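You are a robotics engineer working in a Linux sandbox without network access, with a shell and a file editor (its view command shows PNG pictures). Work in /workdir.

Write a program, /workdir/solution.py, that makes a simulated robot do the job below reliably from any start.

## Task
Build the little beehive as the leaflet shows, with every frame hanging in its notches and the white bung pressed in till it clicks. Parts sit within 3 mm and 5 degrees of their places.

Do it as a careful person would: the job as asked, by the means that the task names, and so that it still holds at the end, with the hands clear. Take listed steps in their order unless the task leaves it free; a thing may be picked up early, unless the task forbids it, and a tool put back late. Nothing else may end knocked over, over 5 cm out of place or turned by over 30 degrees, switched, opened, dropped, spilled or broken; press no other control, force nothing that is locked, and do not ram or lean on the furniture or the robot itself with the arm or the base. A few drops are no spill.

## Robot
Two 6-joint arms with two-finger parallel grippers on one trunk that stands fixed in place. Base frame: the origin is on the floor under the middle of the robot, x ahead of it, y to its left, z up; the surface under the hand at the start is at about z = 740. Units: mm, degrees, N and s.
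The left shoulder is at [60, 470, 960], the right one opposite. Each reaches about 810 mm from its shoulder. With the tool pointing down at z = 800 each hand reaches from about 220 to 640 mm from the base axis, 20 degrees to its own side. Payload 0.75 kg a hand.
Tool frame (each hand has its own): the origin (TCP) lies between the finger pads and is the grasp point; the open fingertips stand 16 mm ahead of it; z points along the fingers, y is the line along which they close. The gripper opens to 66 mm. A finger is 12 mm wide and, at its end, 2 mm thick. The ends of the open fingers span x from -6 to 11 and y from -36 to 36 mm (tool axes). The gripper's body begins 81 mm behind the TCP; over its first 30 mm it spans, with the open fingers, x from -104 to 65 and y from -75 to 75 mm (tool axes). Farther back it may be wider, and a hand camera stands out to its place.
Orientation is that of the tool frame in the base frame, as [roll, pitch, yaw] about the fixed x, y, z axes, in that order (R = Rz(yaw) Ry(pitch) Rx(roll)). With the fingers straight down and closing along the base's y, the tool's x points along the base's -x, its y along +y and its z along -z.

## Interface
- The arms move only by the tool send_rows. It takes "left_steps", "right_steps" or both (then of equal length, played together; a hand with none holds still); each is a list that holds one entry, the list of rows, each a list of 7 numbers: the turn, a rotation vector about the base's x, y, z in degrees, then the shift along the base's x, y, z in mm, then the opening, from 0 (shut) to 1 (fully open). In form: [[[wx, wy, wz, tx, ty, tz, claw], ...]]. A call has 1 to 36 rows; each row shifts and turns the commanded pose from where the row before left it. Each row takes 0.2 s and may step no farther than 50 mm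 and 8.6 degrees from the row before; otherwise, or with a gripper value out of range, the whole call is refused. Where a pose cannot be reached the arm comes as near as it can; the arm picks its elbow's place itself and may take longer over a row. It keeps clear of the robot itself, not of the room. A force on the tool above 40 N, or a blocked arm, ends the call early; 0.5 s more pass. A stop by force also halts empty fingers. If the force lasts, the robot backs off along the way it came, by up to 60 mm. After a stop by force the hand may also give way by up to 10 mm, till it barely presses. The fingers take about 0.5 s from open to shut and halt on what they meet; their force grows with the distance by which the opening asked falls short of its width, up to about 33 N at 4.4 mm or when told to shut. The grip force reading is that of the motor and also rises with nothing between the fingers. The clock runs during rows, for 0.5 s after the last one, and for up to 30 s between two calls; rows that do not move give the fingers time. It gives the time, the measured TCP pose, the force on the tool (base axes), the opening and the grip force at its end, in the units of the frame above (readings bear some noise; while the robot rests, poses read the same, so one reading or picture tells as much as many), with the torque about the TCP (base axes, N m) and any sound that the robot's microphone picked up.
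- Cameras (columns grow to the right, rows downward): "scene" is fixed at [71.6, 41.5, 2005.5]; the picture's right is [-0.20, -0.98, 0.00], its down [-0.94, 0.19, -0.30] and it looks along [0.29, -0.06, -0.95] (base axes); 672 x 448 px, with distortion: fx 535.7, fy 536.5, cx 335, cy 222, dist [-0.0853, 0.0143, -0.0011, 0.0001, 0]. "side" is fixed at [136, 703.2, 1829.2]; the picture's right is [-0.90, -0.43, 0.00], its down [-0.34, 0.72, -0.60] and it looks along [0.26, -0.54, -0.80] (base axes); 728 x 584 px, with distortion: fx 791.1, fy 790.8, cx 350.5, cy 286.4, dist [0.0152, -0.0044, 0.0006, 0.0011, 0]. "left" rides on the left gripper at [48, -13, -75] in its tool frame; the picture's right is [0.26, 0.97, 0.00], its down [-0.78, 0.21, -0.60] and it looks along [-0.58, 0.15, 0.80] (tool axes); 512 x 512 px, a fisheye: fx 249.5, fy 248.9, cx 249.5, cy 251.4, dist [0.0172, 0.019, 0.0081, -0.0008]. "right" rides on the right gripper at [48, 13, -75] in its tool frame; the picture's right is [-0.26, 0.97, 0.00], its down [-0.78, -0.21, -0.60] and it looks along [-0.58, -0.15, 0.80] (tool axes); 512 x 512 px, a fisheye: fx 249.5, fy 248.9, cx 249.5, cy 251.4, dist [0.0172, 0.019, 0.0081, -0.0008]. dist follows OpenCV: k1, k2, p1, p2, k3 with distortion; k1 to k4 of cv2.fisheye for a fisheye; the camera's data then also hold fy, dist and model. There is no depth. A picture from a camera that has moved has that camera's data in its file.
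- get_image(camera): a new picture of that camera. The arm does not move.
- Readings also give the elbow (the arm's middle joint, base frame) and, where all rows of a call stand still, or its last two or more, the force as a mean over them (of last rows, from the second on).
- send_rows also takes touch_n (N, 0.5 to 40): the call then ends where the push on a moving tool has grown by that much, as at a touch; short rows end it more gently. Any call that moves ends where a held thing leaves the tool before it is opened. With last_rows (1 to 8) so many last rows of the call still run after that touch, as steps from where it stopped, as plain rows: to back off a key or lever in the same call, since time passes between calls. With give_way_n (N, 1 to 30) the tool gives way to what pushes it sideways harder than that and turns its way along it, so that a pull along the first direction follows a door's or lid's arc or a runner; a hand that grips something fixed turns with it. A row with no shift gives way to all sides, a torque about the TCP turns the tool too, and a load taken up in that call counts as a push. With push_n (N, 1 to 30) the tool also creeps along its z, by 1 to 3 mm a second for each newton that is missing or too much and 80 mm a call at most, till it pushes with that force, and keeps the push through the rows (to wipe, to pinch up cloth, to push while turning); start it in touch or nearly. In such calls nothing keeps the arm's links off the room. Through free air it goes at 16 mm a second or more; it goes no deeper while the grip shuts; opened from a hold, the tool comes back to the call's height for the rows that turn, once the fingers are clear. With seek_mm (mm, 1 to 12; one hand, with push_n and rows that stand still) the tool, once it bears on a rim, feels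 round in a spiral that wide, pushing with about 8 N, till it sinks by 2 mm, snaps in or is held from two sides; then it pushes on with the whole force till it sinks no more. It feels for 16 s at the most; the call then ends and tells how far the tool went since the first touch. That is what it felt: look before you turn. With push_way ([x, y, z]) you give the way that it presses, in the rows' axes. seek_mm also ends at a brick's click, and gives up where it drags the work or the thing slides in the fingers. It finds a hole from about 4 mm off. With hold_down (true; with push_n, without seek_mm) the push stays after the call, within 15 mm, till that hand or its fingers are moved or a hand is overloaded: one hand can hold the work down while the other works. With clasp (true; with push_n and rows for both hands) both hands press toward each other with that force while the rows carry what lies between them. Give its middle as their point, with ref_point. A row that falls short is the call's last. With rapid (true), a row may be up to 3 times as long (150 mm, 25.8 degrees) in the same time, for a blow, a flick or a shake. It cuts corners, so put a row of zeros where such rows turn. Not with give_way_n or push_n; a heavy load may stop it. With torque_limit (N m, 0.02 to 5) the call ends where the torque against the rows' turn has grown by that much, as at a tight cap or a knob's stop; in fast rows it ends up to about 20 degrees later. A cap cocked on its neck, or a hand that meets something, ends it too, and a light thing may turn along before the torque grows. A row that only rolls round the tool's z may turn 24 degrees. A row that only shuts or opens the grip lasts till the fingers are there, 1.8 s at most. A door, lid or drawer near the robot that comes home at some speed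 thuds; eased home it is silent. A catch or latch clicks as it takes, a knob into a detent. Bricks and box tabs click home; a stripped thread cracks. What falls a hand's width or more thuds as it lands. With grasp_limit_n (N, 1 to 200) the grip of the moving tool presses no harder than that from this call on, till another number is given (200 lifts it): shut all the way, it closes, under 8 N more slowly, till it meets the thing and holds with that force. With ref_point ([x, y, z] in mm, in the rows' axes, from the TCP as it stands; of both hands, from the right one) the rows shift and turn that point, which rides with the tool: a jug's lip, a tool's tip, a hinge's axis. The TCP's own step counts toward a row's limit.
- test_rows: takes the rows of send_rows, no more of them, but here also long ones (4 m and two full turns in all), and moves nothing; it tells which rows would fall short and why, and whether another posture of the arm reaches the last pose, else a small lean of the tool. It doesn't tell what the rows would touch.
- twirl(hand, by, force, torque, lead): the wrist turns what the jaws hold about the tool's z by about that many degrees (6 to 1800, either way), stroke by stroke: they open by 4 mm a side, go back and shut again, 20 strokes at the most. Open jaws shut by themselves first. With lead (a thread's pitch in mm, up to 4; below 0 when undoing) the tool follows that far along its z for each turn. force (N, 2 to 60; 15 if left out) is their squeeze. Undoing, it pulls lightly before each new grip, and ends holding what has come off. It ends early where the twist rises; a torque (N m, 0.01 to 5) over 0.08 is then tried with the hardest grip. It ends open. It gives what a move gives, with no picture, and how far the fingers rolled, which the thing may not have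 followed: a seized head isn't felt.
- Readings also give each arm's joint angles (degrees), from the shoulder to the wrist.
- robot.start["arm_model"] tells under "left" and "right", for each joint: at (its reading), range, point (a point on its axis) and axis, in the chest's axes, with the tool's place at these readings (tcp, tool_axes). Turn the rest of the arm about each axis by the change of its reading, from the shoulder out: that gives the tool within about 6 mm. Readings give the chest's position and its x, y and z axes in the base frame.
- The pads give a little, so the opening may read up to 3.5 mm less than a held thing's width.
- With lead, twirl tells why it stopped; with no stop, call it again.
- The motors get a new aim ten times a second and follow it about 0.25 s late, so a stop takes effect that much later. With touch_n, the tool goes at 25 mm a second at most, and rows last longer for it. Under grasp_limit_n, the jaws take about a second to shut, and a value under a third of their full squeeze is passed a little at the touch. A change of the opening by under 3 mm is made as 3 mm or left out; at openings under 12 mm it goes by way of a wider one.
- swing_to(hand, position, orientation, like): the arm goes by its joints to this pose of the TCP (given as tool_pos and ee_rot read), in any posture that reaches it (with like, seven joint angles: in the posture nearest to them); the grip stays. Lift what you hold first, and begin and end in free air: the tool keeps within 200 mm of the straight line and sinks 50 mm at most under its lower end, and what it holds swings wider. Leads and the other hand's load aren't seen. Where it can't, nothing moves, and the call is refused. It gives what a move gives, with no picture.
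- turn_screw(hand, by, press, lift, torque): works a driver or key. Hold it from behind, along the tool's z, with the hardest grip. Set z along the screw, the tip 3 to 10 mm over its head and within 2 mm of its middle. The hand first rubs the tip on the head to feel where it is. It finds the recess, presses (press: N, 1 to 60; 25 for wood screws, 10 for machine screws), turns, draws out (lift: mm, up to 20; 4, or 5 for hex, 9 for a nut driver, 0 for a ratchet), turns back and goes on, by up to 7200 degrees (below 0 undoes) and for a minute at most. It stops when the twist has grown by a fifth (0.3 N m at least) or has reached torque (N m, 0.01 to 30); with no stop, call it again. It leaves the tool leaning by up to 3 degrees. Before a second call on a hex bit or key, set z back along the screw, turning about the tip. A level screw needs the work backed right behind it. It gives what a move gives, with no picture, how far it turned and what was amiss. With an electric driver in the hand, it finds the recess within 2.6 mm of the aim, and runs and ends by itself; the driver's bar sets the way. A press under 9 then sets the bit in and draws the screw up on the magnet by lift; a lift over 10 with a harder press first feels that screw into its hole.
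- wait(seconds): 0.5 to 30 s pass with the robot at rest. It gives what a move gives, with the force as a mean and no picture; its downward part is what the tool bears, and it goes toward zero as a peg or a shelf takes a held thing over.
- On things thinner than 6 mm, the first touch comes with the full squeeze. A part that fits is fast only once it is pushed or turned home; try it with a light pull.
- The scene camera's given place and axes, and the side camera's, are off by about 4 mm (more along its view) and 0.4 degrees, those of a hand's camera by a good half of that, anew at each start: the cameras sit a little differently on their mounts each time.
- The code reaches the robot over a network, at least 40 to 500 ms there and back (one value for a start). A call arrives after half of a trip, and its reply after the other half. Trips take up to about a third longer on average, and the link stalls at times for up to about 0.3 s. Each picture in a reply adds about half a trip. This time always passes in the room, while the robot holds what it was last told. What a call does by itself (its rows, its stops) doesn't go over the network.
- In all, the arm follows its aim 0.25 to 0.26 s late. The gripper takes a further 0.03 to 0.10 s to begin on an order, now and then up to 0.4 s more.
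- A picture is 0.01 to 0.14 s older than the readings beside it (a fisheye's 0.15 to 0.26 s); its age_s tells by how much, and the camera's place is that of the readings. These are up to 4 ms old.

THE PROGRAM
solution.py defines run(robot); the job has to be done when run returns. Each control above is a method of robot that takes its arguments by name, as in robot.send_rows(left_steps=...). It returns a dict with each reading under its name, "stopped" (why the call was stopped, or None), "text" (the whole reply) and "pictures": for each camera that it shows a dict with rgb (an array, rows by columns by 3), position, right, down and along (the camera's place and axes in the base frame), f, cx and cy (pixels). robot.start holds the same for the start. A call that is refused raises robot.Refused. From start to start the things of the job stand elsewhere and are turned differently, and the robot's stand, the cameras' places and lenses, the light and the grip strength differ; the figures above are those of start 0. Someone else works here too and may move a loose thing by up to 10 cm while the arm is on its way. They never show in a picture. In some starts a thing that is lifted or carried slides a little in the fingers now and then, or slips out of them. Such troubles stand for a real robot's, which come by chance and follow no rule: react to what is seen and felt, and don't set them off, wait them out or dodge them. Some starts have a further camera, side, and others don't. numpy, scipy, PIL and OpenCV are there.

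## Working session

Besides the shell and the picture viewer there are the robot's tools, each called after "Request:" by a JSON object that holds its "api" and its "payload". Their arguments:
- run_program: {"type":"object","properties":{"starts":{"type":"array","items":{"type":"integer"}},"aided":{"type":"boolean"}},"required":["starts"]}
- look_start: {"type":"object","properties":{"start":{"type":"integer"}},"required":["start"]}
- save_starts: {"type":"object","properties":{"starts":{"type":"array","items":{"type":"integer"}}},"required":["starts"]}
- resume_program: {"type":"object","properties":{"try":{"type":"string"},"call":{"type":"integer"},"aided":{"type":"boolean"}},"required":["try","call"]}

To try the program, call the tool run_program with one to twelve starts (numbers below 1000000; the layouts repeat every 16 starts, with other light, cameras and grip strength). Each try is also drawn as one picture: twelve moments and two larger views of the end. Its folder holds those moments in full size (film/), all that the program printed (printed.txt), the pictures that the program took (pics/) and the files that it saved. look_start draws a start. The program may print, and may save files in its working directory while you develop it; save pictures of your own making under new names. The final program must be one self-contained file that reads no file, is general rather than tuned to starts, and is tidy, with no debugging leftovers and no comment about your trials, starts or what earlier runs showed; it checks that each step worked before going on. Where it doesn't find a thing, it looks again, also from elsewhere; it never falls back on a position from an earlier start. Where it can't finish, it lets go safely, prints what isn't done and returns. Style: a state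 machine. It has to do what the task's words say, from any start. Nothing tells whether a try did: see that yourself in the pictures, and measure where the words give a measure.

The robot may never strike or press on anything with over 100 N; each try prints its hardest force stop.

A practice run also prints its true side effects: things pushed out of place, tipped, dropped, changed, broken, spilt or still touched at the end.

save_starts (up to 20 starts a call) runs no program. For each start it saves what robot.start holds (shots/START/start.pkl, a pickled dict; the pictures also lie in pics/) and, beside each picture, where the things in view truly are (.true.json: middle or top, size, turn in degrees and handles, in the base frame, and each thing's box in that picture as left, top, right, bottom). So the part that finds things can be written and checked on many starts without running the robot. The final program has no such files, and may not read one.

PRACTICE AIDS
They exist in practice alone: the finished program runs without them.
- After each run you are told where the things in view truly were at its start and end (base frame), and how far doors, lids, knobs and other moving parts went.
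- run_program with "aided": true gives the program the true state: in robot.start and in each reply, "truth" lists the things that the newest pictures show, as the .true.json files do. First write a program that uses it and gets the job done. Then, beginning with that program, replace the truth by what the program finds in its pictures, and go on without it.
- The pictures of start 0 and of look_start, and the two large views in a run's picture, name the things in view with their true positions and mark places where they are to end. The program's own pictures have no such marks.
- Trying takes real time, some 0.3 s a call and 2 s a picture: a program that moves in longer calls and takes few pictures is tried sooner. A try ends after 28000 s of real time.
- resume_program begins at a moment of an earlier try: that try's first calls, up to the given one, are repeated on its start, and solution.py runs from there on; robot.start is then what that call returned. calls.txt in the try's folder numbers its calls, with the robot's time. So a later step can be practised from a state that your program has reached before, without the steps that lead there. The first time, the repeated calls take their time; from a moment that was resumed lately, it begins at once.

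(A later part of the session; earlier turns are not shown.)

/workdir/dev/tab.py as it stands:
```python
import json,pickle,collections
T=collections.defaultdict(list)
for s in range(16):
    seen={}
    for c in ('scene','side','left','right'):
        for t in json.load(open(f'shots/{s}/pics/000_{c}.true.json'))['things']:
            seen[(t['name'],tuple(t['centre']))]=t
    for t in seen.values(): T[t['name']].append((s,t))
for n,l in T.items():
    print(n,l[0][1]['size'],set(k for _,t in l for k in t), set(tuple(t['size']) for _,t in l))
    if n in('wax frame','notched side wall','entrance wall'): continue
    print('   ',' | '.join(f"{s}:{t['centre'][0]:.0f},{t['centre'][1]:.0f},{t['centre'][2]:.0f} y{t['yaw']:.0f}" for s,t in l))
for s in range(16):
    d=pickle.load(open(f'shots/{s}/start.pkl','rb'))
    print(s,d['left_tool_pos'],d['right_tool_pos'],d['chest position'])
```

```bash
cd /workdir; ls; ls dev; cat dev/kin.py dev/mot0.py; cat dev/mod0.py; cat dev/params.json
```

```text
dev
pics
runs
shots
solution.py
start0
a.png
b.png
b1.py
b2.py
ba.pkl
e1.py
e2.py
e3.py
e4.py
fit0.py
geo0.py
k1.py
k2.py
kin.py
m0.png
m1.png
mod0.py
mont.py
mot0.py
ov.py
params.json
plot.py
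slice.py
sm.py
t1.py
t2.py
t3.py
t4.py
t5.py
tab.py
zoom.py
import numpy as np
from scipy.spatial.transform import Rotation as Rot
def rot(v):
    return Rot.from_rotvec(np.radians(np.asarray(v,float))).as_matrix()
def rotvec(R):
    return np.degrees(Rot.from_matrix(R).as_rotvec())
def rx(a): return rot([a,0,0])
def ry(a): return rot([0,a,0])
def rz(a): return rot([0,0,a])
def pose(R,p):
    T=np.eye(4);T[:3,:3]=R;T[:3,3]=p;return T
def inv(T):
    return pose(T[:3,:3].T,-T[:3,:3].T@T[:3,3])
SH={'left':np.array([60,470,960.]),'right':np.array([60,-470,960.])}
SG={'left':-1,'right':1}
def fk(h,q):
    s=SG[h]
    R=rz(s*q[0])@ry(q[1]); p=SH[h]+R@[60,0,300]
    R=R@ry(q[3]); p=p+R@[0,0,300]
    R=R@rz(s*q[4])@ry(q[5])@rz(s*q[6])
    return pose(R,p+R@[0,0,199.8])
def ik(h,T):
    s=SG[h]
    w=T[:3,3]-199.8*T[:3,2]-SH[h]
    az=np.degrees(np.arctan2(w[1],w[0])); r=np.hypot(w[0],w[1]); d=np.linalg.norm(w)
    a=np.hypot(60,300);b=300;off=np.degrees(np.arctan2(60,300))
    c=(d*d-a*a-b*b)/(2*a*b)
    if abs(c)>1: return None
    e=np.arccos(c)
    q2=np.degrees(np.arctan2(r,w[2])-np.arctan2(b*np.sin(e),a+b*np.cos(e)))-off
    q4=np.degrees(e)+off
    M=(rz(az)@ry(q2+q4)).T@T[:3,:3]
    q6=np.degrees(np.arccos(np.clip(M[2,2],-1,1)))
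    q5=np.degrees(np.arctan2(M[1,2],M[0,2])); q7=np.degrees(np.arctan2(M[2,1],-M[2,0]))
    return np.array([s*az,q2,0,q4,s*q5,q6,s*q7])
def read_pose(r,h):
    return pose(Rot.from_euler('xyz',r[h+'_ee_rot'],degrees=True).as_matrix(),r[h+'_tool_pos'])
import pickle,time
LOG=open('log.txt','w')
def log(*a): print(*a,file=LOG,flush=True)
MOVES=[]
def okq(q): return q is not None and q[3]>33 and q[1]<68 and q[5]<122 and q[5]>15 and abs(q[6])<170 and abs(q[4])<170
class Arm:
    def __init__(s,robot,h):
        s.robot=robot;s.h=h;s.cmd=read_pose(robot.start,h);s.claw=1.0;s.r=robot.start
    def go(s,T,claw=None,v=30,w=6,hold=1,joint=False,**kw):
        if claw is not None: s.claw=claw
        q0=ik(s.h,s.cmd);q1=ik(s.h,T)
        d=T[:3,3]-s.cmd[:3,3];rv=rotvec(T[:3,:3]@s.cmd[:3,:3].T)
        if joint:
            P=[fk(s.h,q0+(q1-q0)*t) for t in np.linspace(0,1,21)]
            n=int(np.ceil(20*max(max(np.linalg.norm((a-b)[:3,3])/v,np.linalg.norm(rotvec(a[:3,:3]@b[:3,:3].T))/w) for a,b in zip(P,P[1:]))+1e-6))
            P=[fk(s.h,q0+(q1-q0)*t) for t in np.linspace(0,1,n+1)]
            rows=[[*rotvec(b[:3,:3]@a[:3,:3].T),*(b-a)[:3,3],s.claw] for a,b in zip(P,P[1:])]
        else:
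            n=int(max(1,np.ceil(np.linalg.norm(d)/v),np.ceil(np.linalg.norm(rv)/w)))
            rows=[[*(rv/n),*(d/n),s.claw]]*n
        rows=[[float(x) for x in r] for r in rows+[[0,0,0,0,0,0,s.claw]]*hold]
        for i in range(0,len(rows),36):
            s.r=s.robot.send_rows(**{s.h+'_steps':[rows[i:i+36]]},**kw)
        s.cmd=T.copy();s.show();return s.r
    def show(s):
        T=s.cmd;M=read_pose(s.r,s.h);MOVES.append((s.h,T,s.r))
        log(s.h,'t',s.r['time'],'to',T[:3,3].round(0),'err',(M-T)[:3,3].round(1),rotvec(M[:3,:3]@T[:3,:3].T).round(1),'F',s.r[s.h+'_contact_force'],s.r[s.h+'_gripper_width'],s.r['stopped'],s.r[s.h+'_joint angles'])
    def swing(s,T):
        s.r=s.robot.swing_to(hand=s.h,position=T[:3,3].tolist(),orientation=Rot.from_matrix(T[:3,:3]).as_euler('xyz',degrees=True).tolist(),like=ik(s.h,T).tolist());s.cmd=T.copy();log('swing');s.show()
def down(yaw,p,tilt=0,roll=0):
    return pose(rz(yaw)@ry(180-tilt)@rx(roll),p)
N=[0]
def snap(robot,c,a=None):
    r=robot.get_image(camera=c)
    if a: r['read']=a.r;r['cmd']=a.cmd
    pickle.dump(r,open(f'snap{N[0]:03d}_{c}.pkl','wb'));N[0]+=1
    log('snap',N[0]-1,c)
    return r
import numpy as np,json,os
P0=dict(fl_t=12,fl_x0=-159,px=118.8,py=74,ph=138,sl_y=68,sl_x0=95.3,el_x=112.6,el_y0=50,co_x=101.5,co_y=57,in_x0=95,in_x1=101,in_y0=50,in_y1=56,
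 ri_x0=56,ri_x1=59,ri_y=40,ri_h=18,ye_x0=-157,ye_x1=-123,ye_y=50,
 sw_l=100.5,sw_t=5,sw_h=100,n_z=92,n0=-78.5,np_=34.2,nw=10,ne=48,new=5,
 ew_l=56,do_h=22,do_w=15,ch_i=21,ch_o=23,ch_l=16,ch_g=10.5,ch_d=12.5,ch_h=36,
 fr_w=9,fr_l=67,fr_t=8,fr_si=44,fr_so=50,fr_sw=5,fr_h=85,fr_bw=5,fr_bt=6,
 ex_w=4,ex_t=8,ex_pw=1.5,ex_pl=54,ex_h=98,
 fe_w=17,fe_l=54,fe_h=84,fe_t=2.5,fe_b=6,fe_bz=70,
 ga_l=20,ga_t=1.5,ga_h=52,kn_l=12,kn_d=21.5,kn_z0=40,kn_z1=52,
 cr_l=112,cr_w=67,cr_t=6,cr_l2=94,cr_w2=49,crh_x0=-30,crh_x1=30,crh_w=8,crh_h=22,ho_x=74,ho_r=11,
 ro_l=127.5,ro_w=82.5,ro_g=28,ro_h=36,roh_l=45,roh_w=8,roh_h=56,
 bu_r=15,bu_h=20,bu_z=10,bu_r2=10.5,
 bl_l=57.5,bl_w=30,bl_t=3,bl_x=0,bl_h=18,bl_sx0=-57.5,bl_sy0=2.5,bl_sy1=12,bl_sh=26,
 ra_l=122,ra_y0=-75,ra_y1=75,ra_t=8,ra_h=20,ra_i=6,ra_o=12,
 cd_l=115,cd_w=67,cd_t=8,cd_h=102,cd_ri=57,cd_rz=86,cd_px=100)
P=dict(P0)
if os.path.exists('/workdir/dev/params.json'): P.update(json.load(open('/workdir/dev/params.json')))
def models(P):
    g=type('G',(),P);M={}
    def B(mat,x,y,z,mir='',rnd=False):
        r=[(-v,v) if np.isscalar(v) else v for v in (x,y,z)];out=[r]
        for ch in mir:
            a='xy'.index(ch);out+=[[(-v[1],-v[0]) if i==a else v for i,v in enumerate(o)] for o in out]
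        return [(mat,np.array(o,float),rnd) for o in out]
    z=(g.fl_t,g.ph)
    M['floor']=B('pine',(g.fl_x0,g.px),g.py,(0,g.fl_t))+B('cedar',(g.sl_x0,g.px),(g.sl_y,g.py),z,'xy')+B('cedar',(g.el_x,g.px),(g.el_y0,g.sl_y),z,'xy')+B('cedar',(g.co_x,g.el_x),(g.co_y,g.sl_y),z,'xy')+B('cedar',(g.in_x0,g.in_x1),(g.in_y0,g.in_y1),z,'xy')+B('pine',(g.ri_x0,g.ri_x1),g.ri_y,(g.fl_t,g.ri_h))+B('yellow',(g.ye_x0,g.ye_x1),g.ye_y,(g.fl_t,g.fl_t+.5))
    xs=[-g.sw_l]+[g.n0+k*g.np_+s*g.nw for k in range(4) for s in (-1,1)]+[g.ne-g.new,g.ne+g.new,g.sw_l]
    M['side']=B('white',g.sw_l,g.sw_t,(0,g.n_z))+sum([B('white',xs[i:i+2],g.sw_t,(g.n_z,g.sw_h)) for i in range(0,12,2)],[])
    M['end']=B('blue',g.ew_l,g.sw_t,(0,g.sw_h))
    M['entrance']=B('yellow',g.ew_l,g.sw_t,(g.do_h,g.sw_h))+B('yellow',(g.do_w,g.ew_l),g.sw_t,(0,g.do_h),'x')+B('steel',(g.ch_i,g.ch_o),(-g.ch_g,-g.sw_t),(0,g.ch_h),'x')+B('steel',(g.ch_l,g.ch_o),(-g.ch_d,-g.ch_g),(0,g.ch_h),'x')
    M['frame']=B('lime',g.fr_w,g.fr_l,(-g.fr_t,0))+B('lime',g.fr_sw,(g.fr_si,g.fr_so),(-g.fr_h,-g.fr_t),'y')+B('lime',g.fr_bw,g.fr_si,(-g.fr_h,-g.fr_h+g.fr_bt))+B('wax',1.5,g.fr_si,(-g.fr_h+g.fr_bt,-g.fr_t))
    M['excluder']=B('green',g.ex_w,g.fr_l,(-g.ex_t,0))+B('green',g.ex_pw,g.ex_pl,(-g.ex_h,-g.ex_t))
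    M['feeder']=B('orange',(g.fe_w-g.fe_t,g.fe_w),g.fe_l,(0,g.fe_h),'x')+B('orange',g.fe_w-g.fe_t,(g.fe_l-g.fe_t,g.fe_l),(0,g.fe_h),'y')+B('orange',g.fe_w-g.fe_t,g.fe_b,(g.fe_bz,g.fe_h))+B('orange',g.fe_w-g.fe_t,g.fe_l-g.fe_t,(0,3))
    M['gate']=B('red',g.ga_l,g.ga_t,(0,g.ga_h))+B('red',g.kn_l,(-g.kn_d,-g.ga_t),(g.kn_z0,g.kn_z1))
    M['crown']=B('walnut',g.cr_l,g.cr_w2,(0,g.cr_t))+B('walnut',g.cr_l2,(g.cr_w2,g.cr_w),(0,g.cr_t),'y')+B('lime',(g.crh_x0,g.crh_x1),g.crh_w,(g.cr_t,g.crh_h))+B('any',(g.ho_x-g.ho_r,g.ho_x+g.ho_r),g.ho_r,(g.cr_t-1,g.cr_t+.05),'',True)
    M['roof']=B('bottle',g.ro_l,g.ro_w,(0,g.ro_g))+B('zinc',g.ro_l,g.ro_w,(g.ro_g,g.ro_h))+B('cedar',g.roh_l,g.roh_w,(g.ro_h,g.roh_h))
    M['bung']=B('white',g.bu_r,g.bu_r,(g.bu_z,g.bu_h),'',True)+B('white',g.bu_r2,g.bu_r2,(0,g.bu_z),'',True)
    M['block']=B('walnut',g.bl_l,g.bl_w,(0,g.bl_t))+B('walnut',(g.bl_x,g.bl_l),g.bl_w,(g.bl_t,g.bl_h))+B('walnut',(g.bl_sx0,g.bl_x),(g.bl_sy0,g.bl_sy1),(g.bl_t,g.bl_sh),'y')
    M['rack']=B('walnut',g.ra_l,(g.ra_y0,g.ra_y1),(0,g.ra_t))+sum([B('walnut',g.ra_l,sorted((y+s*g.ra_i,y+s*g.ra_o)),(g.ra_t,g.ra_h)) for y in (0,52) for s in (-1,1)],[])+sum([B('walnut',x,sorted((-52+s*g.ra_i,-52+s*g.ra_o)),(g.ra_t,g.ra_h),'x') for x in ((16,31),(105,120)) for s in (-1,1)],[])
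    M['cradle']=B('walnut',g.cd_l,g.cd_w,(0,g.cd_t))+B('walnut',g.cd_l,(g.cd_ri,g.cd_w),(g.cd_rz,g.cd_h),'y')+B('walnut',(g.cd_px,g.cd_l),(g.cd_ri,g.cd_w),(g.cd_t,g.cd_rz),'xy')
    return M
NAME={'hive floor':('floor',(-20,0,69)),'notched side wall':('side',(0,0,50)),'end wall':('end',(0,0,50)),'entrance wall':('entrance',(0,-4,50)),'wax frame':('frame',(0,0,-42.5)),'queen excluder':('excluder',(0,0,-49)),'candy feeder':('feeder',(0,0,42)),'entrance gate':('gate',(0,-10,26)),'crown board':('crown',(0,0,11)),'hive roof':('roof',(0,0,28)),'feed hole bung':('bung',(0,0,10)),'small parts block':('block',(0,0,13)),'slotted board':('rack',(0,0,10)),'frame cradle':('cradle',(0,0,51))}
{"fl_t": 11.436281384264186, "fl_x0": -158.54644965655967, "px": 118.82001361521776, "py": 73.79101762977793, "ph": 137.7534892673508, "sl_y": 67.49253401265409, "sl_x0": 95.30282678376325, "el_x": 112.48712536939718, "el_y0": 50.30672064833524, "co_x": 101.41277961909604, "co_y": 56.41297006183067, "in_x0": 95.31559837075011, "in_x1": 101.4348157791537, "in_y0": 50.279055871000836, "in_y1": 56.333248626424556, "ri_x0": 55.96066699535324, "ri_x1": 56.838550720458166, "ri_y": 40.1089339356303, "ri_h": 14.601613589633915, "ye_x0": -156.91125729582242, "ye_x1": -123.28489051713288, "ye_y": 49.97628139549594, "sw_l": 100.43106177933399, "sw_t": 5.0291446857249955, "sw_h": 99.8091634448311, "n_z": 91.47951859250529, "n0": -77.97879047649639, "np_": 34.006743096686236, "nw": 9.940176772543548, "ne": 47.99557311797654, "new": 4.936533969835887, "ew_l": 55.977592585980126, "do_h": 21.133570991166092, "do_w": 15.75568856906645, "ch_i": 20.80487325866193, "ch_o": 24.512239789970913, "ch_l": 15.690442920749451, "ch_g": 10.903716419288605, "ch_d": 12.42457334020401, "ch_h": 35.835030730907114, "fr_w": 9.211823926052546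, "fr_l": 66.98328569033386, "fr_t": 7.792305646279281, "fr_si": 45.882416621494336, "fr_so": 52.62583593502197, "fr_sw": 7.699653960253927, "fr_h": 84.99152676834997, "fr_bw": 4.733956982328219, "fr_bt": 6.6309391773787185, "ex_w": 4.110172144384211, "ex_t": 7.506012370282423, "ex_pw": 1.2319266052718632, "ex_pl": 54.71724474595931, "ex_h": 97.9873654425791, "fe_w": 16.26917219632776, "fe_l": 53.87177752144389, "fe_h": 83.9797006189877, "fe_t": 2.5926264768302603, "fe_b": 6.277307272755651, "fe_bz": 67.36661690804887, "ga_l": 19.59480799506246, "ga_t": 1.9183043027230067, "ga_h": 51.698081229797936, "kn_l": 11.977058978445175, "kn_d": 21.08561245894608, "kn_z0": 40.291402260551855, "kn_z1": 50.94586497303301, "cr_l": 111.96075779844702, "cr_w": 67.00095593892556, "cr_t": 5.173698890604655, "cr_l2": 93.8770502168694, "cr_w2": 48.9164655751816, "crh_x0": -29.529811664724903, "crh_x1": 29.765053694425177, "crh_w": 7.776208308379296, "crh_h": 20.82499088283663, "ho_x": 76.19119993042968, "ho_r": 10.974610153811122, "ro_l": 127.35299454571161, "ro_w": 82.50201502752827, "ro_g": 25.969255545089784, "ro_h": 36.84238088124675, "roh_l": 44.010297751831814, "roh_w": 8.373516274439737, "roh_h": 54.18059709806112, "bu_r": 15.076794418905896, "bu_h": 18.534791671311382, "bu_z": 6.395368462344464, "bu_r2": 9.086507484112634, "bl_l": 57.431398385320215, "bl_w": 29.949673981225022, "bl_t": 2.0206270087080105, "bl_x": 2.472260971998229, "bl_h": 17.53596733500837, "bl_sx0": -57.20560113841241, "bl_sy0": 2.38350437931169, "bl_sy1": 11.59732227767811, "bl_sh": 25.425152434136237, "ra_l": 123.99695332925448, "ra_y0": -74.55602905960758, "ra_y1": 74.05923993977292, "ra_t": 7.98976981515215, "ra_h": 19.13741878885267, "ra_i": 5.847153068433121, "ra_o": 11.923975303052345, "cd_l": 114.2060205444094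, "cd_w": 66.49778142223094, "cd_t": 6.93751021850342, "cd_h": 101.5445484583999, "cd_ri": 57.43718060502181, "cd_rz": 86.19692303900557, "cd_px": 100.07844602058636}
```

```bash
cd /workdir; cat dev/geo0.py dev/fit0.py; python3 dev/tab.py
```

```text
from kin import *
import cv2,pickle,glob,json
class Cam:
    def __init__(s,p):
        s.T=pose(Rot.from_matrix(np.c_[p['right'],p['down'],p['along']]).as_matrix(),p['position'])
        s.f=np.array([p['f'],p['fy']]);s.c=np.array([p['cx'],p['cy']]);s.k=np.array(p['dist']);s.fish=p['model']=='fisheye';s.rgb=p['rgb']
    def proj(s,P):
        k=s.k
        if s.fish:
            r=np.hypot(P[...,0],P[...,1])+1e-9;t=np.arctan2(r,P[...,2]);t2=t*t
            return P[...,:2]*(t*(1+t2*(k[0]+t2*(k[1]+t2*(k[2]+t2*k[3]))))/r)[...,None]*s.f+s.c
        x=P[...,0]/P[...,2];y=P[...,1]/P[...,2];r2=x*x+y*y;g=1+r2*(k[0]+r2*(k[1]+r2*k[4]))
        return np.stack([x*g+2*k[2]*x*y+k[3]*(r2+2*x*x),y*g+k[2]*(r2+2*y*y)+2*k[3]*x*y],-1)*s.f+s.c
    def ray(s,uv):
        K=np.array([[s.f[0],0,s.c[0]],[0,s.f[1],s.c[1]],[0,0,1]]);uv=np.asarray(uv,float).reshape(-1,1,2)
        n=(cv2.fisheye.undistortPoints(uv,K,s.k) if s.fish else cv2.undistortPoints(uv,K,s.k))[:,0]
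        d=np.c_[n,np.ones(len(n))];return d/np.linalg.norm(d,axis=1)[:,None]
def app(T,P): return np.asarray(P,float)@T[:3,:3].T+T[:3,3]
def snapcam(run,i):
    f=glob.glob(f'/workdir/runs/{run}*/snap{i:03d}_*')[0];r=pickle.load(open(f,'rb'));return Cam(list(r['pictures'].values())[0])
def truth(s):
    seen={}
    for c in ('scene','side','left','right'):
        for t in json.load(open(f'/workdir/shots/{s}/pics/000_{c}.true.json'))['things']: seen[(t['name'],tuple(t['centre']))]=t
    return list(seen.values())
def boxedges(lo,hi,n=12):
    out=[]
    for a in range(3):
        b,c=(a+1)%3,(a+2)%3
        for u in (lo[b],hi[b]):
            for v in (lo[c],hi[c]):
                P=np.zeros((n,3));P[:,a]=np.linspace(lo[a],hi[a],n);P[:,b]=u;P[:,c]=v;out.append(P)
    return out
from geo0 import *
from mod0 import *
from scipy import ndimage as ndi
np.set_printoptions(suppress=True,linewidth=170)
class Shape:
    def __init__(s,solids,step=3.):
        s.mat=np.array([m for m,_,_ in solids]);b=np.array([b for _,b,_ in solids]);s.lo,s.hi=b[:,:,0],b[:,:,1];s.rnd=np.array([r for *_,r in solids])
        U=[];T=[];I=[]
        for i,(lo,hi) in enumerate(zip(s.lo,s.hi)):
            if s.rnd[i]:
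                a=np.linspace(0,2*np.pi,40,endpoint=False)
                for z in (0,1): U.append(np.c_[.5+.5*np.cos(a),.5+.5*np.sin(a),a*0+z]);T.append(np.c_[-np.sin(a),np.cos(a),a*0]);I+=[i]*40
                continue
            for a in range(3):
                n=int((hi-lo)[a]/step+.5)
                for u in (0,1):
                    for v in (0,1):
                        p=np.zeros((n,3));p[:,a]=(np.arange(n)+.5)/max(n,1);p[:,(a+1)%3]=u;p[:,(a+2)%3]=v;U.append(p);T.append(np.tile(np.eye(3)[a],(n,1)));I+=[i]*n
        s.U=np.vstack(U);s.t=np.vstack(T);s.I=np.array(I);s.p=s.lo[s.I]+s.U*(s.hi-s.lo)[s.I]
        u=np.cross(s.t,np.where(abs(s.t[:,2:])>.5,[1,0,0],[0,0,1]));v=np.cross(s.t,u)
        a,b,c,d=[s.stuff(s.p+.2*(i*u+j*v)) for i,j in ((1,1),(1,-1),(-1,-1),(-1,1))]
        m=~(((a==b)&(c==d))|((a==d)&(b==c)))&((a=='')|(b=='')|(c=='')|(d==''))
        s.U,s.t,s.I,s.p=s.U[m],s.t[m],s.I[m],s.p[m];s.rank=np.arange(m.sum())*.618034%1;s.step=step
    def stuff(s,p):
        q=(p[:,None]-(s.lo+s.hi)/2)/(s.hi-s.lo)*2;m=((abs(q)<1).all(2)&(~s.rnd|(np.hypot(q[...,0],q[...,1])<1)))[:,::-1]
        return np.where(m.any(1),s.mat[::-1][m.argmax(1)],'')
    def cast(s,o,d):
        r=(1/(d+1e-12)).astype(np.float32);lo=(s.lo-o).astype(np.float32);hi=(s.hi-o).astype(np.float32)
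        def slab(r,lo,hi):
            n,f=0,np.inf
            for ax in range(3):
                a=lo[:,ax,None]*r[ax];b=hi[:,ax,None]*r[ax];n=np.maximum(n,np.minimum(a,b));f=np.minimum(f,np.maximum(a,b))
            return n,f
        n,f=slab(r.T,lo.min(0)[None],hi.max(0)[None]);k=np.flatnonzero(n[0]<f[0]);r=r[k];n,f=slab(r.T.copy(),lo,hi)
        for i in np.flatnonzero(s.rnd):
            c=-(lo+hi)[i,:2]/2;e=d[k,:2];A=(e*e).sum(1);Bq=e@c;D=np.sqrt(np.maximum(Bq*Bq-A*(c@c-((hi-lo)[i,0]/2)**2),0))
            n[i]=np.maximum(n[i],(-Bq-D)/A);f[i]=np.minimum(f[i],(-Bq+D)/A)
        n[n>=f]=np.inf;j=n.argmin(0)
        return k,n.min(0),j,np.minimum(lo[j]*r,hi[j]*r).argmax(1)
def castall(d,bodies):
    dep=np.full(len(d),np.inf);who=np.full(len(d),-1);mat=np.full(len(d),'table','U8');face=np.full(len(d),-1)
    for b,(S,T) in enumerate(bodies):
        k,t,j,f=S.cast(inv(T)[:3,3],d@T[:3,:3]);m=t<dep[k];k=k[m];dep[k]=t[m];who[k]=b;mat[k]=S.mat[j[m]];face[k]=f[m]
    return dep,who,mat,face
def unit(v): return v/np.linalg.norm(v,axis=-1,keepdims=True)
def prep(c):
    im=cv2.GaussianBlur(c.rgb.astype(np.float32),(0,0),.6);c.log=np.log(im+25)
    g=cv2.GaussianBlur(c.rgb,(0,0),1.2).astype(int);dark=((g.max(2)<75)&(g.max(2)-g.min(2)<16)).astype(np.uint8)
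    dark=cv2.morphologyEx(dark,cv2.MORPH_OPEN,np.ones((3,3)));n,l,st,_=cv2.connectedComponentsWithStats(dark)
    c.hid=cv2.dilate(((st[:,4]>2500)[l]&(l>0)).astype(np.uint8),np.ones((9,9)))
def edges(c,bodies):
    """bodies: (shape, pose in camera frame)"""
    O=[]
    for b,(S,T) in enumerate(bodies):
        X=app(T,S.p);r=np.linalg.norm(X,axis=1);sn=np.linalg.norm(np.cross(X,S.t@T[:3,:3].T),axis=1)/r;k=np.flatnonzero((X[:,2]>.35*r)&(S.rank<S.step*sn*c.f[0]/r/4));uv=c.proj(X[k]);h,w=c.rgb.shape[:2]
        m=(uv>4).all(1)&(uv<[w-5,h-5]).all(1);k=k[m];uv=uv[m];m=c.hid[uv[:,1].astype(int),uv[:,0].astype(int)]==0;k=k[m]
        O.append((np.full(len(k),b),k,X[k],S.t[k]@T[:3,:3].T))
    B,K,X,Tn=[np.concatenate(o) for o in zip(*O)]
    r=np.linalg.norm(X,axis=1);d=X/r[:,None];sd=np.cross(d,Tn);sn=np.linalg.norm(sd,axis=1);sd/=sn[:,None]
    m=(castall(d,bodies)[0]>r-.8)&(sn>.15);B,K,X,Tn,r,d,sd,sn=[a[m] for a in (B,K,X,Tn,r,d,sd,sn)]
    e=1.2/c.f[0];A=castall(unit(d-e*sd),bodies);Z=castall(unit(d+e*sd),bodies)
    kind=np.where(A[2]!=Z[2],2,np.where(A[3]!=Z[3],1,0))
    m=(kind>0)&((A[1]==B)|(Z[1]==B))
    uv=c.proj(X);t=unit(c.proj(X+.1*Tn)-uv);n=np.c_[-t[:,1],t[:,0]];n*=np.sign(((c.proj(X+.1*sd)-uv)*n).sum(1))[:,None]
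    G=np.stack([((c.proj(X+.01*e_)-uv)*n).sum(1)/.01 for e_ in np.eye(3)],1)
    E=dict(b=B,k=K,X=X,uv=uv,n=n,t=t,G=G,kind=kind,ma=A[2],mz=Z[2],w=r*0+1)
    return {k:v[m] for k,v in E.items()}
def profile(c,E,R):
    d=np.arange(-R-1,R+1.01,.5);acc=0
    for o in (-1.5,0,1.5):
        p=(E['uv'][:,None]+o*E['t'][:,None]+d[:,None]*E['n'][:,None]).astype(np.float32)
        acc=acc+cv2.remap(c.log,p[...,0],p[...,1],cv2.INTER_CUBIC,borderMode=cv2.BORDER_REPLICATE)/3
    g=(acc[:,4:]-acc[:,:-4])/2;m=g.mean(2,keepdims=True)
    g=np.sqrt(m[...,0]**2+6*((g-m)**2).mean(2))
    return d[2:-2],g*(cv2.remap(c.hid,p[:,2:-2,0],p[:,2:-2,1],cv2.INTER_NEAREST)==0)
def peaks(d,g,sig):
    pk=np.zeros_like(g,bool);pk[:,1:-1]=(g[:,1:-1]>g[:,:-2])&(g[:,1:-1]>=g[:,2:])&(g[:,1:-1]>.02)
    s=pk*g/(g+.08)*np.exp(-.5*(d/sig)**2);j=s.argmax(1).clip(1,len(d)-2);i=np.arange(len(j));a,b,c=g[i,j-1],g[i,j],g[i,j+1]
    return d[j]+.5*np.clip(.5*(a-c)/(a-2*b+c-1e-9),-1,1),pk[i,j]*b*b/(b*b+.05**2)
def nudge(x): return pose(rot(x[3:]),x[:3])
def align(c,W,sig=(4,4,4,2,2,2),coarse=True):
    sig=np.array(sig,float);rng=np.random.default_rng(0)
    for it in range(0 if coarse else 2,6):
        E=edges(c,[(S,inv(c.T)@T) for S,T in W]);J=-np.c_[E['G'],np.radians(np.cross(E['X'],E['G']))]
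        if len(J)<30: return 0,0
        w0=E['w']*np.where(E['kind']==2,1,.4)
        if it<2:
            d,g=profile(c,E,36);g=g*g/(g*g+.06**2);g-=ndi.uniform_filter1d(g,31,1);mu=np.zeros(6);C=np.diag(sig**2)/(1+5*it)
            for s in (6,5,4,3,2,2):
                gs=ndi.gaussian_filter1d(g,s,1);H=rng.multivariate_normal(mu,C,700);j=((H@J.T+36)*2+.5).astype(int).clip(0,len(d)-1)
                sc=gs[np.arange(len(J)),j]@w0/w0.sum()-.002*((H/sig)**2).sum(1);e=H[np.argsort(-sc)[:25]];mu=e.mean(0);C=np.cov(e.T)
            x=e[0]
        else:
            s=(3,2,1.5,1.5)[it-2];r,w=peaks(*profile(c,E,6),s);w=w*w0;x=np.zeros(6)
            for _ in range(4):
                ww=w/(1+((r-J@x)/(s/2.5))**2)**2;x=np.linalg.solve(J.T@(J*ww[:,None])+np.diag(1/sig**2),J.T@(ww*r))
        c.T=c.T@nudge(x)
    return (w*(abs(r-J@x)<1)).sum()/w0.sum(),len(J)
def draw(c,W,k=2):
    im=cv2.resize(c.rgb[:,:,::-1],None,fx=k,fy=k,interpolation=cv2.INTER_CUBIC);E=edges(c,[(S,inv(c.T)@T) for S,T in W])
    for p,t,kd in zip((E['uv']+.5)*k-.5,E['t'],E['kind']): cv2.line(im,tuple(((p-t)*16).astype(int).tolist()),tuple(((p+t)*16).astype(int).tolist()),(255,0,255) if kd==2 else (255,255,0),1,cv2.LINE_AA,4)
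    return im
def world(things):
    W=[(NAME[t['name']][0],pose(rz(t['yaw']),t['centre'])@pose(np.eye(3),-np.array(NAME[t['name']][1]))) for t in things if t['name'] in NAME]
    n=[k for k,_ in W];get=lambda k:[T for a,T in W if a==k]
    if 'rack' not in n: W.append(('rack',get('side')[0]@pose(np.eye(3),[0,0,-8])))
    if 'cradle' not in n: W.append(('cradle',get('frame')[2]@pose(np.eye(3),[0,0,-110.5])))
    if 'block' not in n: W.append(('block',get('gate')[0]@pose(np.eye(3),[27.5,0,-4])))
    return W
hive floor [278.0, 148.0, 138.0] {'yaw', 'centre', 'tilt', 'name', 'foot_top_z', 'size', 'box'} {(278.0, 148.0, 138.0)}
    0:544,-142,809 y-170 | 1:559,-46,809 y-83 | 2:566,-108,809 y-90 | 3:489,-54,809 y-85 | 4:453,-60,809 y-96 | 5:540,-48,809 y2 | 6:529,-8,809 y-120 | 7:595,-111,809 y-165 | 8:538,-3,809 y-90 | 9:537,-11,809 y-123 | 10:565,0,809 y-112 | 11:539,-76,809 y-88 | 12:563,-114,809 y-95 | 13:477,-13,809 y-87 | 14:567,-21,809 y88 | 15:537,-51,809 y-3
notched side wall [201.0, 10.0, 100.0] {'yaw', 'centre', 'tilt', 'name', 'foot_top_z', 'size', 'box'} {(201.0, 10.0, 100.0)}
end wall [112.0, 10.0, 100.0] {'yaw', 'centre', 'tilt', 'name', 'foot_top_z', 'size', 'box'} {(112.0, 10.0, 100.0)}
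    0:527,123,798 y-84 | 1:524,242,798 y-103 | 2:495,150,798 y-92 | 3:479,213,798 y-90 | 4:492,214,798 y-90 | 5:500,183,798 y-90 | 6:556,265,798 y-87 | 7:592,145,798 y-89 | 8:527,276,798 y-82 | 9:540,239,798 y-77 | 10:559,258,798 y-78 | 11:515,180,798 y-84 | 12:547,158,798 y-92 | 13:498,282,798 y-98 | 14:536,267,798 y-87 | 15:515,263,798 y-106
entrance wall [112.0, 18.0, 100.0] {'yaw', 'centre', 'tilt', 'name', 'foot_top_z', 'size', 'box'} {(112.0, 18.0, 100.0)}
wax frame [18.0, 134.0, 85.0] {'yaw', 'centre', 'tilt', 'name', 'foot_top_z', 'size', 'box'} {(18.0, 134.0, 85.0)}
queen excluder [8.0, 134.0, 98.0] {'yaw', 'centre', 'tilt', 'name', 'foot_top_z', 'size', 'box'} {(8.0, 134.0, 98.0)}
    0:400,180,802 y-84 | 1:388,237,802 y-92 | 2:368,143,802 y-86 | 3:369,181,802 y-78 | 4:384,237,802 y-81 | 5:373,154,802 y-96 | 6:380,209,802 y-99 | 7:460,213,802 y-75 | 8:369,196,802 y-96 | 9:355,206,802 y-89 | 10:397,274,802 y-78 | 11:368,189,802 y-92 | 12:393,140,802 y-84 | 13:377,243,802 y-84 | 14:375,220,802 y-101 | 15:373,239,802 y-88
candy feeder [34.0, 108.0, 84.0] {'yaw', 'centre', 'tilt', 'name', 'foot_top_z', 'size', 'box'} {(34.0, 108.0, 84.0)}
    0:353,-162,782 y-1 | 1:327,-138,782 y-38 | 2:427,5,782 y-14 | 3:325,-167,782 y128 | 4:615,-144,782 y-19 | 5:401,-232,782 y138 | 6:333,-95,782 y165 | 7:390,-108,782 y-5 | 8:374,-111,782 y173 | 9:354,-105,782 y-14 | 10:363,-122,782 y69 | 11:355,-133,782 y13 | 12:436,-195,782 y-176 | 13:325,-109,782 y168 | 14:314,-97,782 y-174 | 15:326,-112,782 y16
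entrance gate [40.0, 23.0, 52.0] {'yaw', 'centre', 'tilt', 'name', 'foot_top_z', 'size', 'box'} {(40.0, 23.0, 52.0)}
    0:317,52,770 y-80 | 1:389,110,770 y-90 | 2:315,-48,770 y-78 | 3:281,57,770 y-68 | 4:291,70,770 y-103 | 5:328,42,770 y-86 | 6:325,121,770 y-87 | 7:460,116,770 y-80 | 8:386,56,770 y-105 | 9:330,99,770 y-91 | 10:363,114,770 y-105 | 11:378,35,770 y-92 | 12:313,-62,770 y-91 | 13:314,82,770 y-91 | 14:403,105,770 y-120 | 15:323,138,770 y-80
crown board [224.0, 134.0, 22.0] {'yaw', 'centre', 'tilt', 'name', 'foot_top_z', 'size', 'box'} {(224.0, 134.0, 22.0)}
    0:364,-383,751 y-86 | 1:446,-362,751 y-87 | 2:450,-450,751 y-67 | 3:312,-415,751 y-80 | 4:333,-414,751 y-99 | 5:415,-439,751 y-76 | 6:374,-360,751 y-99 | 7:434,-351,751 y-88 | 8:363,-338,751 y88 | 9:398,-336,751 y-96 | 10:401,-416,751 y87 | 11:369,-429,751 y-82 | 12:399,-403,751 y-87 | 13:428,-415,751 y-103 | 14:357,-321,751 y-89 | 15:355,-337,751 y-95
hive roof [255.0, 165.0, 56.0] {'yaw', 'centre', 'tilt', 'name', 'foot_top_z', 'size', 'box'} {(255.0, 165.0, 56.0)}
    0:581,-421,768 y85 | 1:664,-368,768 y89 | 2:685,-490,768 y-92 | 3:512,-428,768 y90 | 4:549,-406,768 y-95 | 5:738,-470,768 y27 | 6:586,-350,768 y-81 | 7:651,-475,768 y99 | 8:574,-363,768 y-72 | 9:605,-332,768 y-86 | 10:586,-324,768 y-89 | 11:569,-453,768 y81 | 12:604,-433,768 y-91 | 13:623,-385,768 y90 | 14:573,-337,768 y-101 | 15:599,-363,768 y26
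feed hole bung [30.0, 30.0, 20.0] {'yaw', 'centre', 'tilt', 'name', 'foot_top_z', 'size', 'box'} {(30.0, 30.0, 20.0)}
    0:479,6,750 y-103 | 1:358,-38,750 y113 | 2:410,-192,750 y35 | 3:298,-258,750 y-82 | 4:626,51,750 y5 | 5:299,-183,750 y26 | 6:325,4,750 y79 | 7:584,36,750 y173 | 8:658,115,750 y-129 | 9:293,-152,750 y-6 | 10:400,-198,750 y-97 | 11:344,-275,750 y102 | 12:431,-49,750 y-78 | 13:600,-65,750 y21 | 14:435,-148,750 y139 | 15:497,78,750 y95
small parts block [115.0, 60.0, 26.0] {'yaw', 'centre', 'tilt', 'name', 'foot_top_z', 'size', 'box'} {(115.0, 60.0, 26.0)}
    0:332,27,753 y-80 | 1:399,82,753 y-90 | 4:295,41,753 y-103 | 6:337,95,753 y-87 | 8:389,27,753 y-105 | 9:340,71,753 y-91 | 10:366,85,753 y-105 | 11:388,8,753 y-92
frame cradle [230.0, 134.0, 102.0] {'yaw', 'centre', 'tilt', 'name', 'foot_top_z', 'size', 'box'} {(230.0, 134.0, 102.0)}
    2:362,231,791 y-86 | 3:350,267,791 y-78 | 5:382,241,791 y-96 | 12:384,228,791 y-84 | 13:367,331,791 y-84 | 14:391,306,791 y-101 | 15:369,327,791 y-88
folded green t-shirt [189.0, 229.0, 21.0] {'yaw', 'centre', 'tilt', 'name', 'foot_top_z', 'size'} {(189.0, 229.0, 21.0)}
    7:528,985,771 y-89
0 [330.4, 710.2, 969.6] [334.9, -115.0, 979.9] [-0.0, 0.1, 960.0]
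1 [319.4, 153.9, 1017.3] [390.9, -148.9, 979.8] [0.0, -0.0, 960.0]
2 [331.7, 124.4, 1006.2] [313.9, -163.9, 1058.8] [-0.1, 0.0, 959.9]
3 [318.4, 156.9, 1070.5] [328.6, -132.1, 1054.7] [0.0, -0.1, 959.9]
4 [310.6, 171.3, 1061.2] [335.4, -112.4, 1032.0] [-0.1, -0.1, 959.9]
5 [364.0, 206.5, 1001.9] [265.9, -118.1, 1085.2] [0.0, 0.0, 959.9]
6 [316.9, 157.2, 1052.6] [335.2, -113.8, 980.2] [0.1, 0.1, 960.0]
7 [316.6, 728.2, 1032.6] [269.8, -106.6, 1086.8] [-0.0, 0.3, 960.1]
8 [299.5, 188.6, 1091.1] [341.6, -93.7, 1033.9] [-0.1, 0.2, 960.0]
9 [314.4, 163.4, 1070.2] [343.2, -86.9, 1039.1] [0.0, 0.0, 960.0]
10 [310.0, 172.6, 1097.3] [349.7, -52.9, 973.9] [-0.0, 0.0, 960.0]
11 [316.9, 159.4, 1086.1] [336.8, -107.2, 1023.1] [-0.1, -0.1, 959.8]
12 [331.2, 126.4, 1033.0] [270.5, -105.4, 1081.8] [-0.1, 0.0, 959.9]
13 [361.2, 210.6, 1013.4] [334.8, -113.8, 1018.8] [0.0, 0.0, 959.9]
14 [349.9, 278.2, 1072.2] [278.9, -80.1, 1063.4] [-0.0, -0.2, 959.8]
15 [436.0, 287.6, 1016.3] [338.2, -104.0, 978.4] [0.0, -0.0, 960.1]
```

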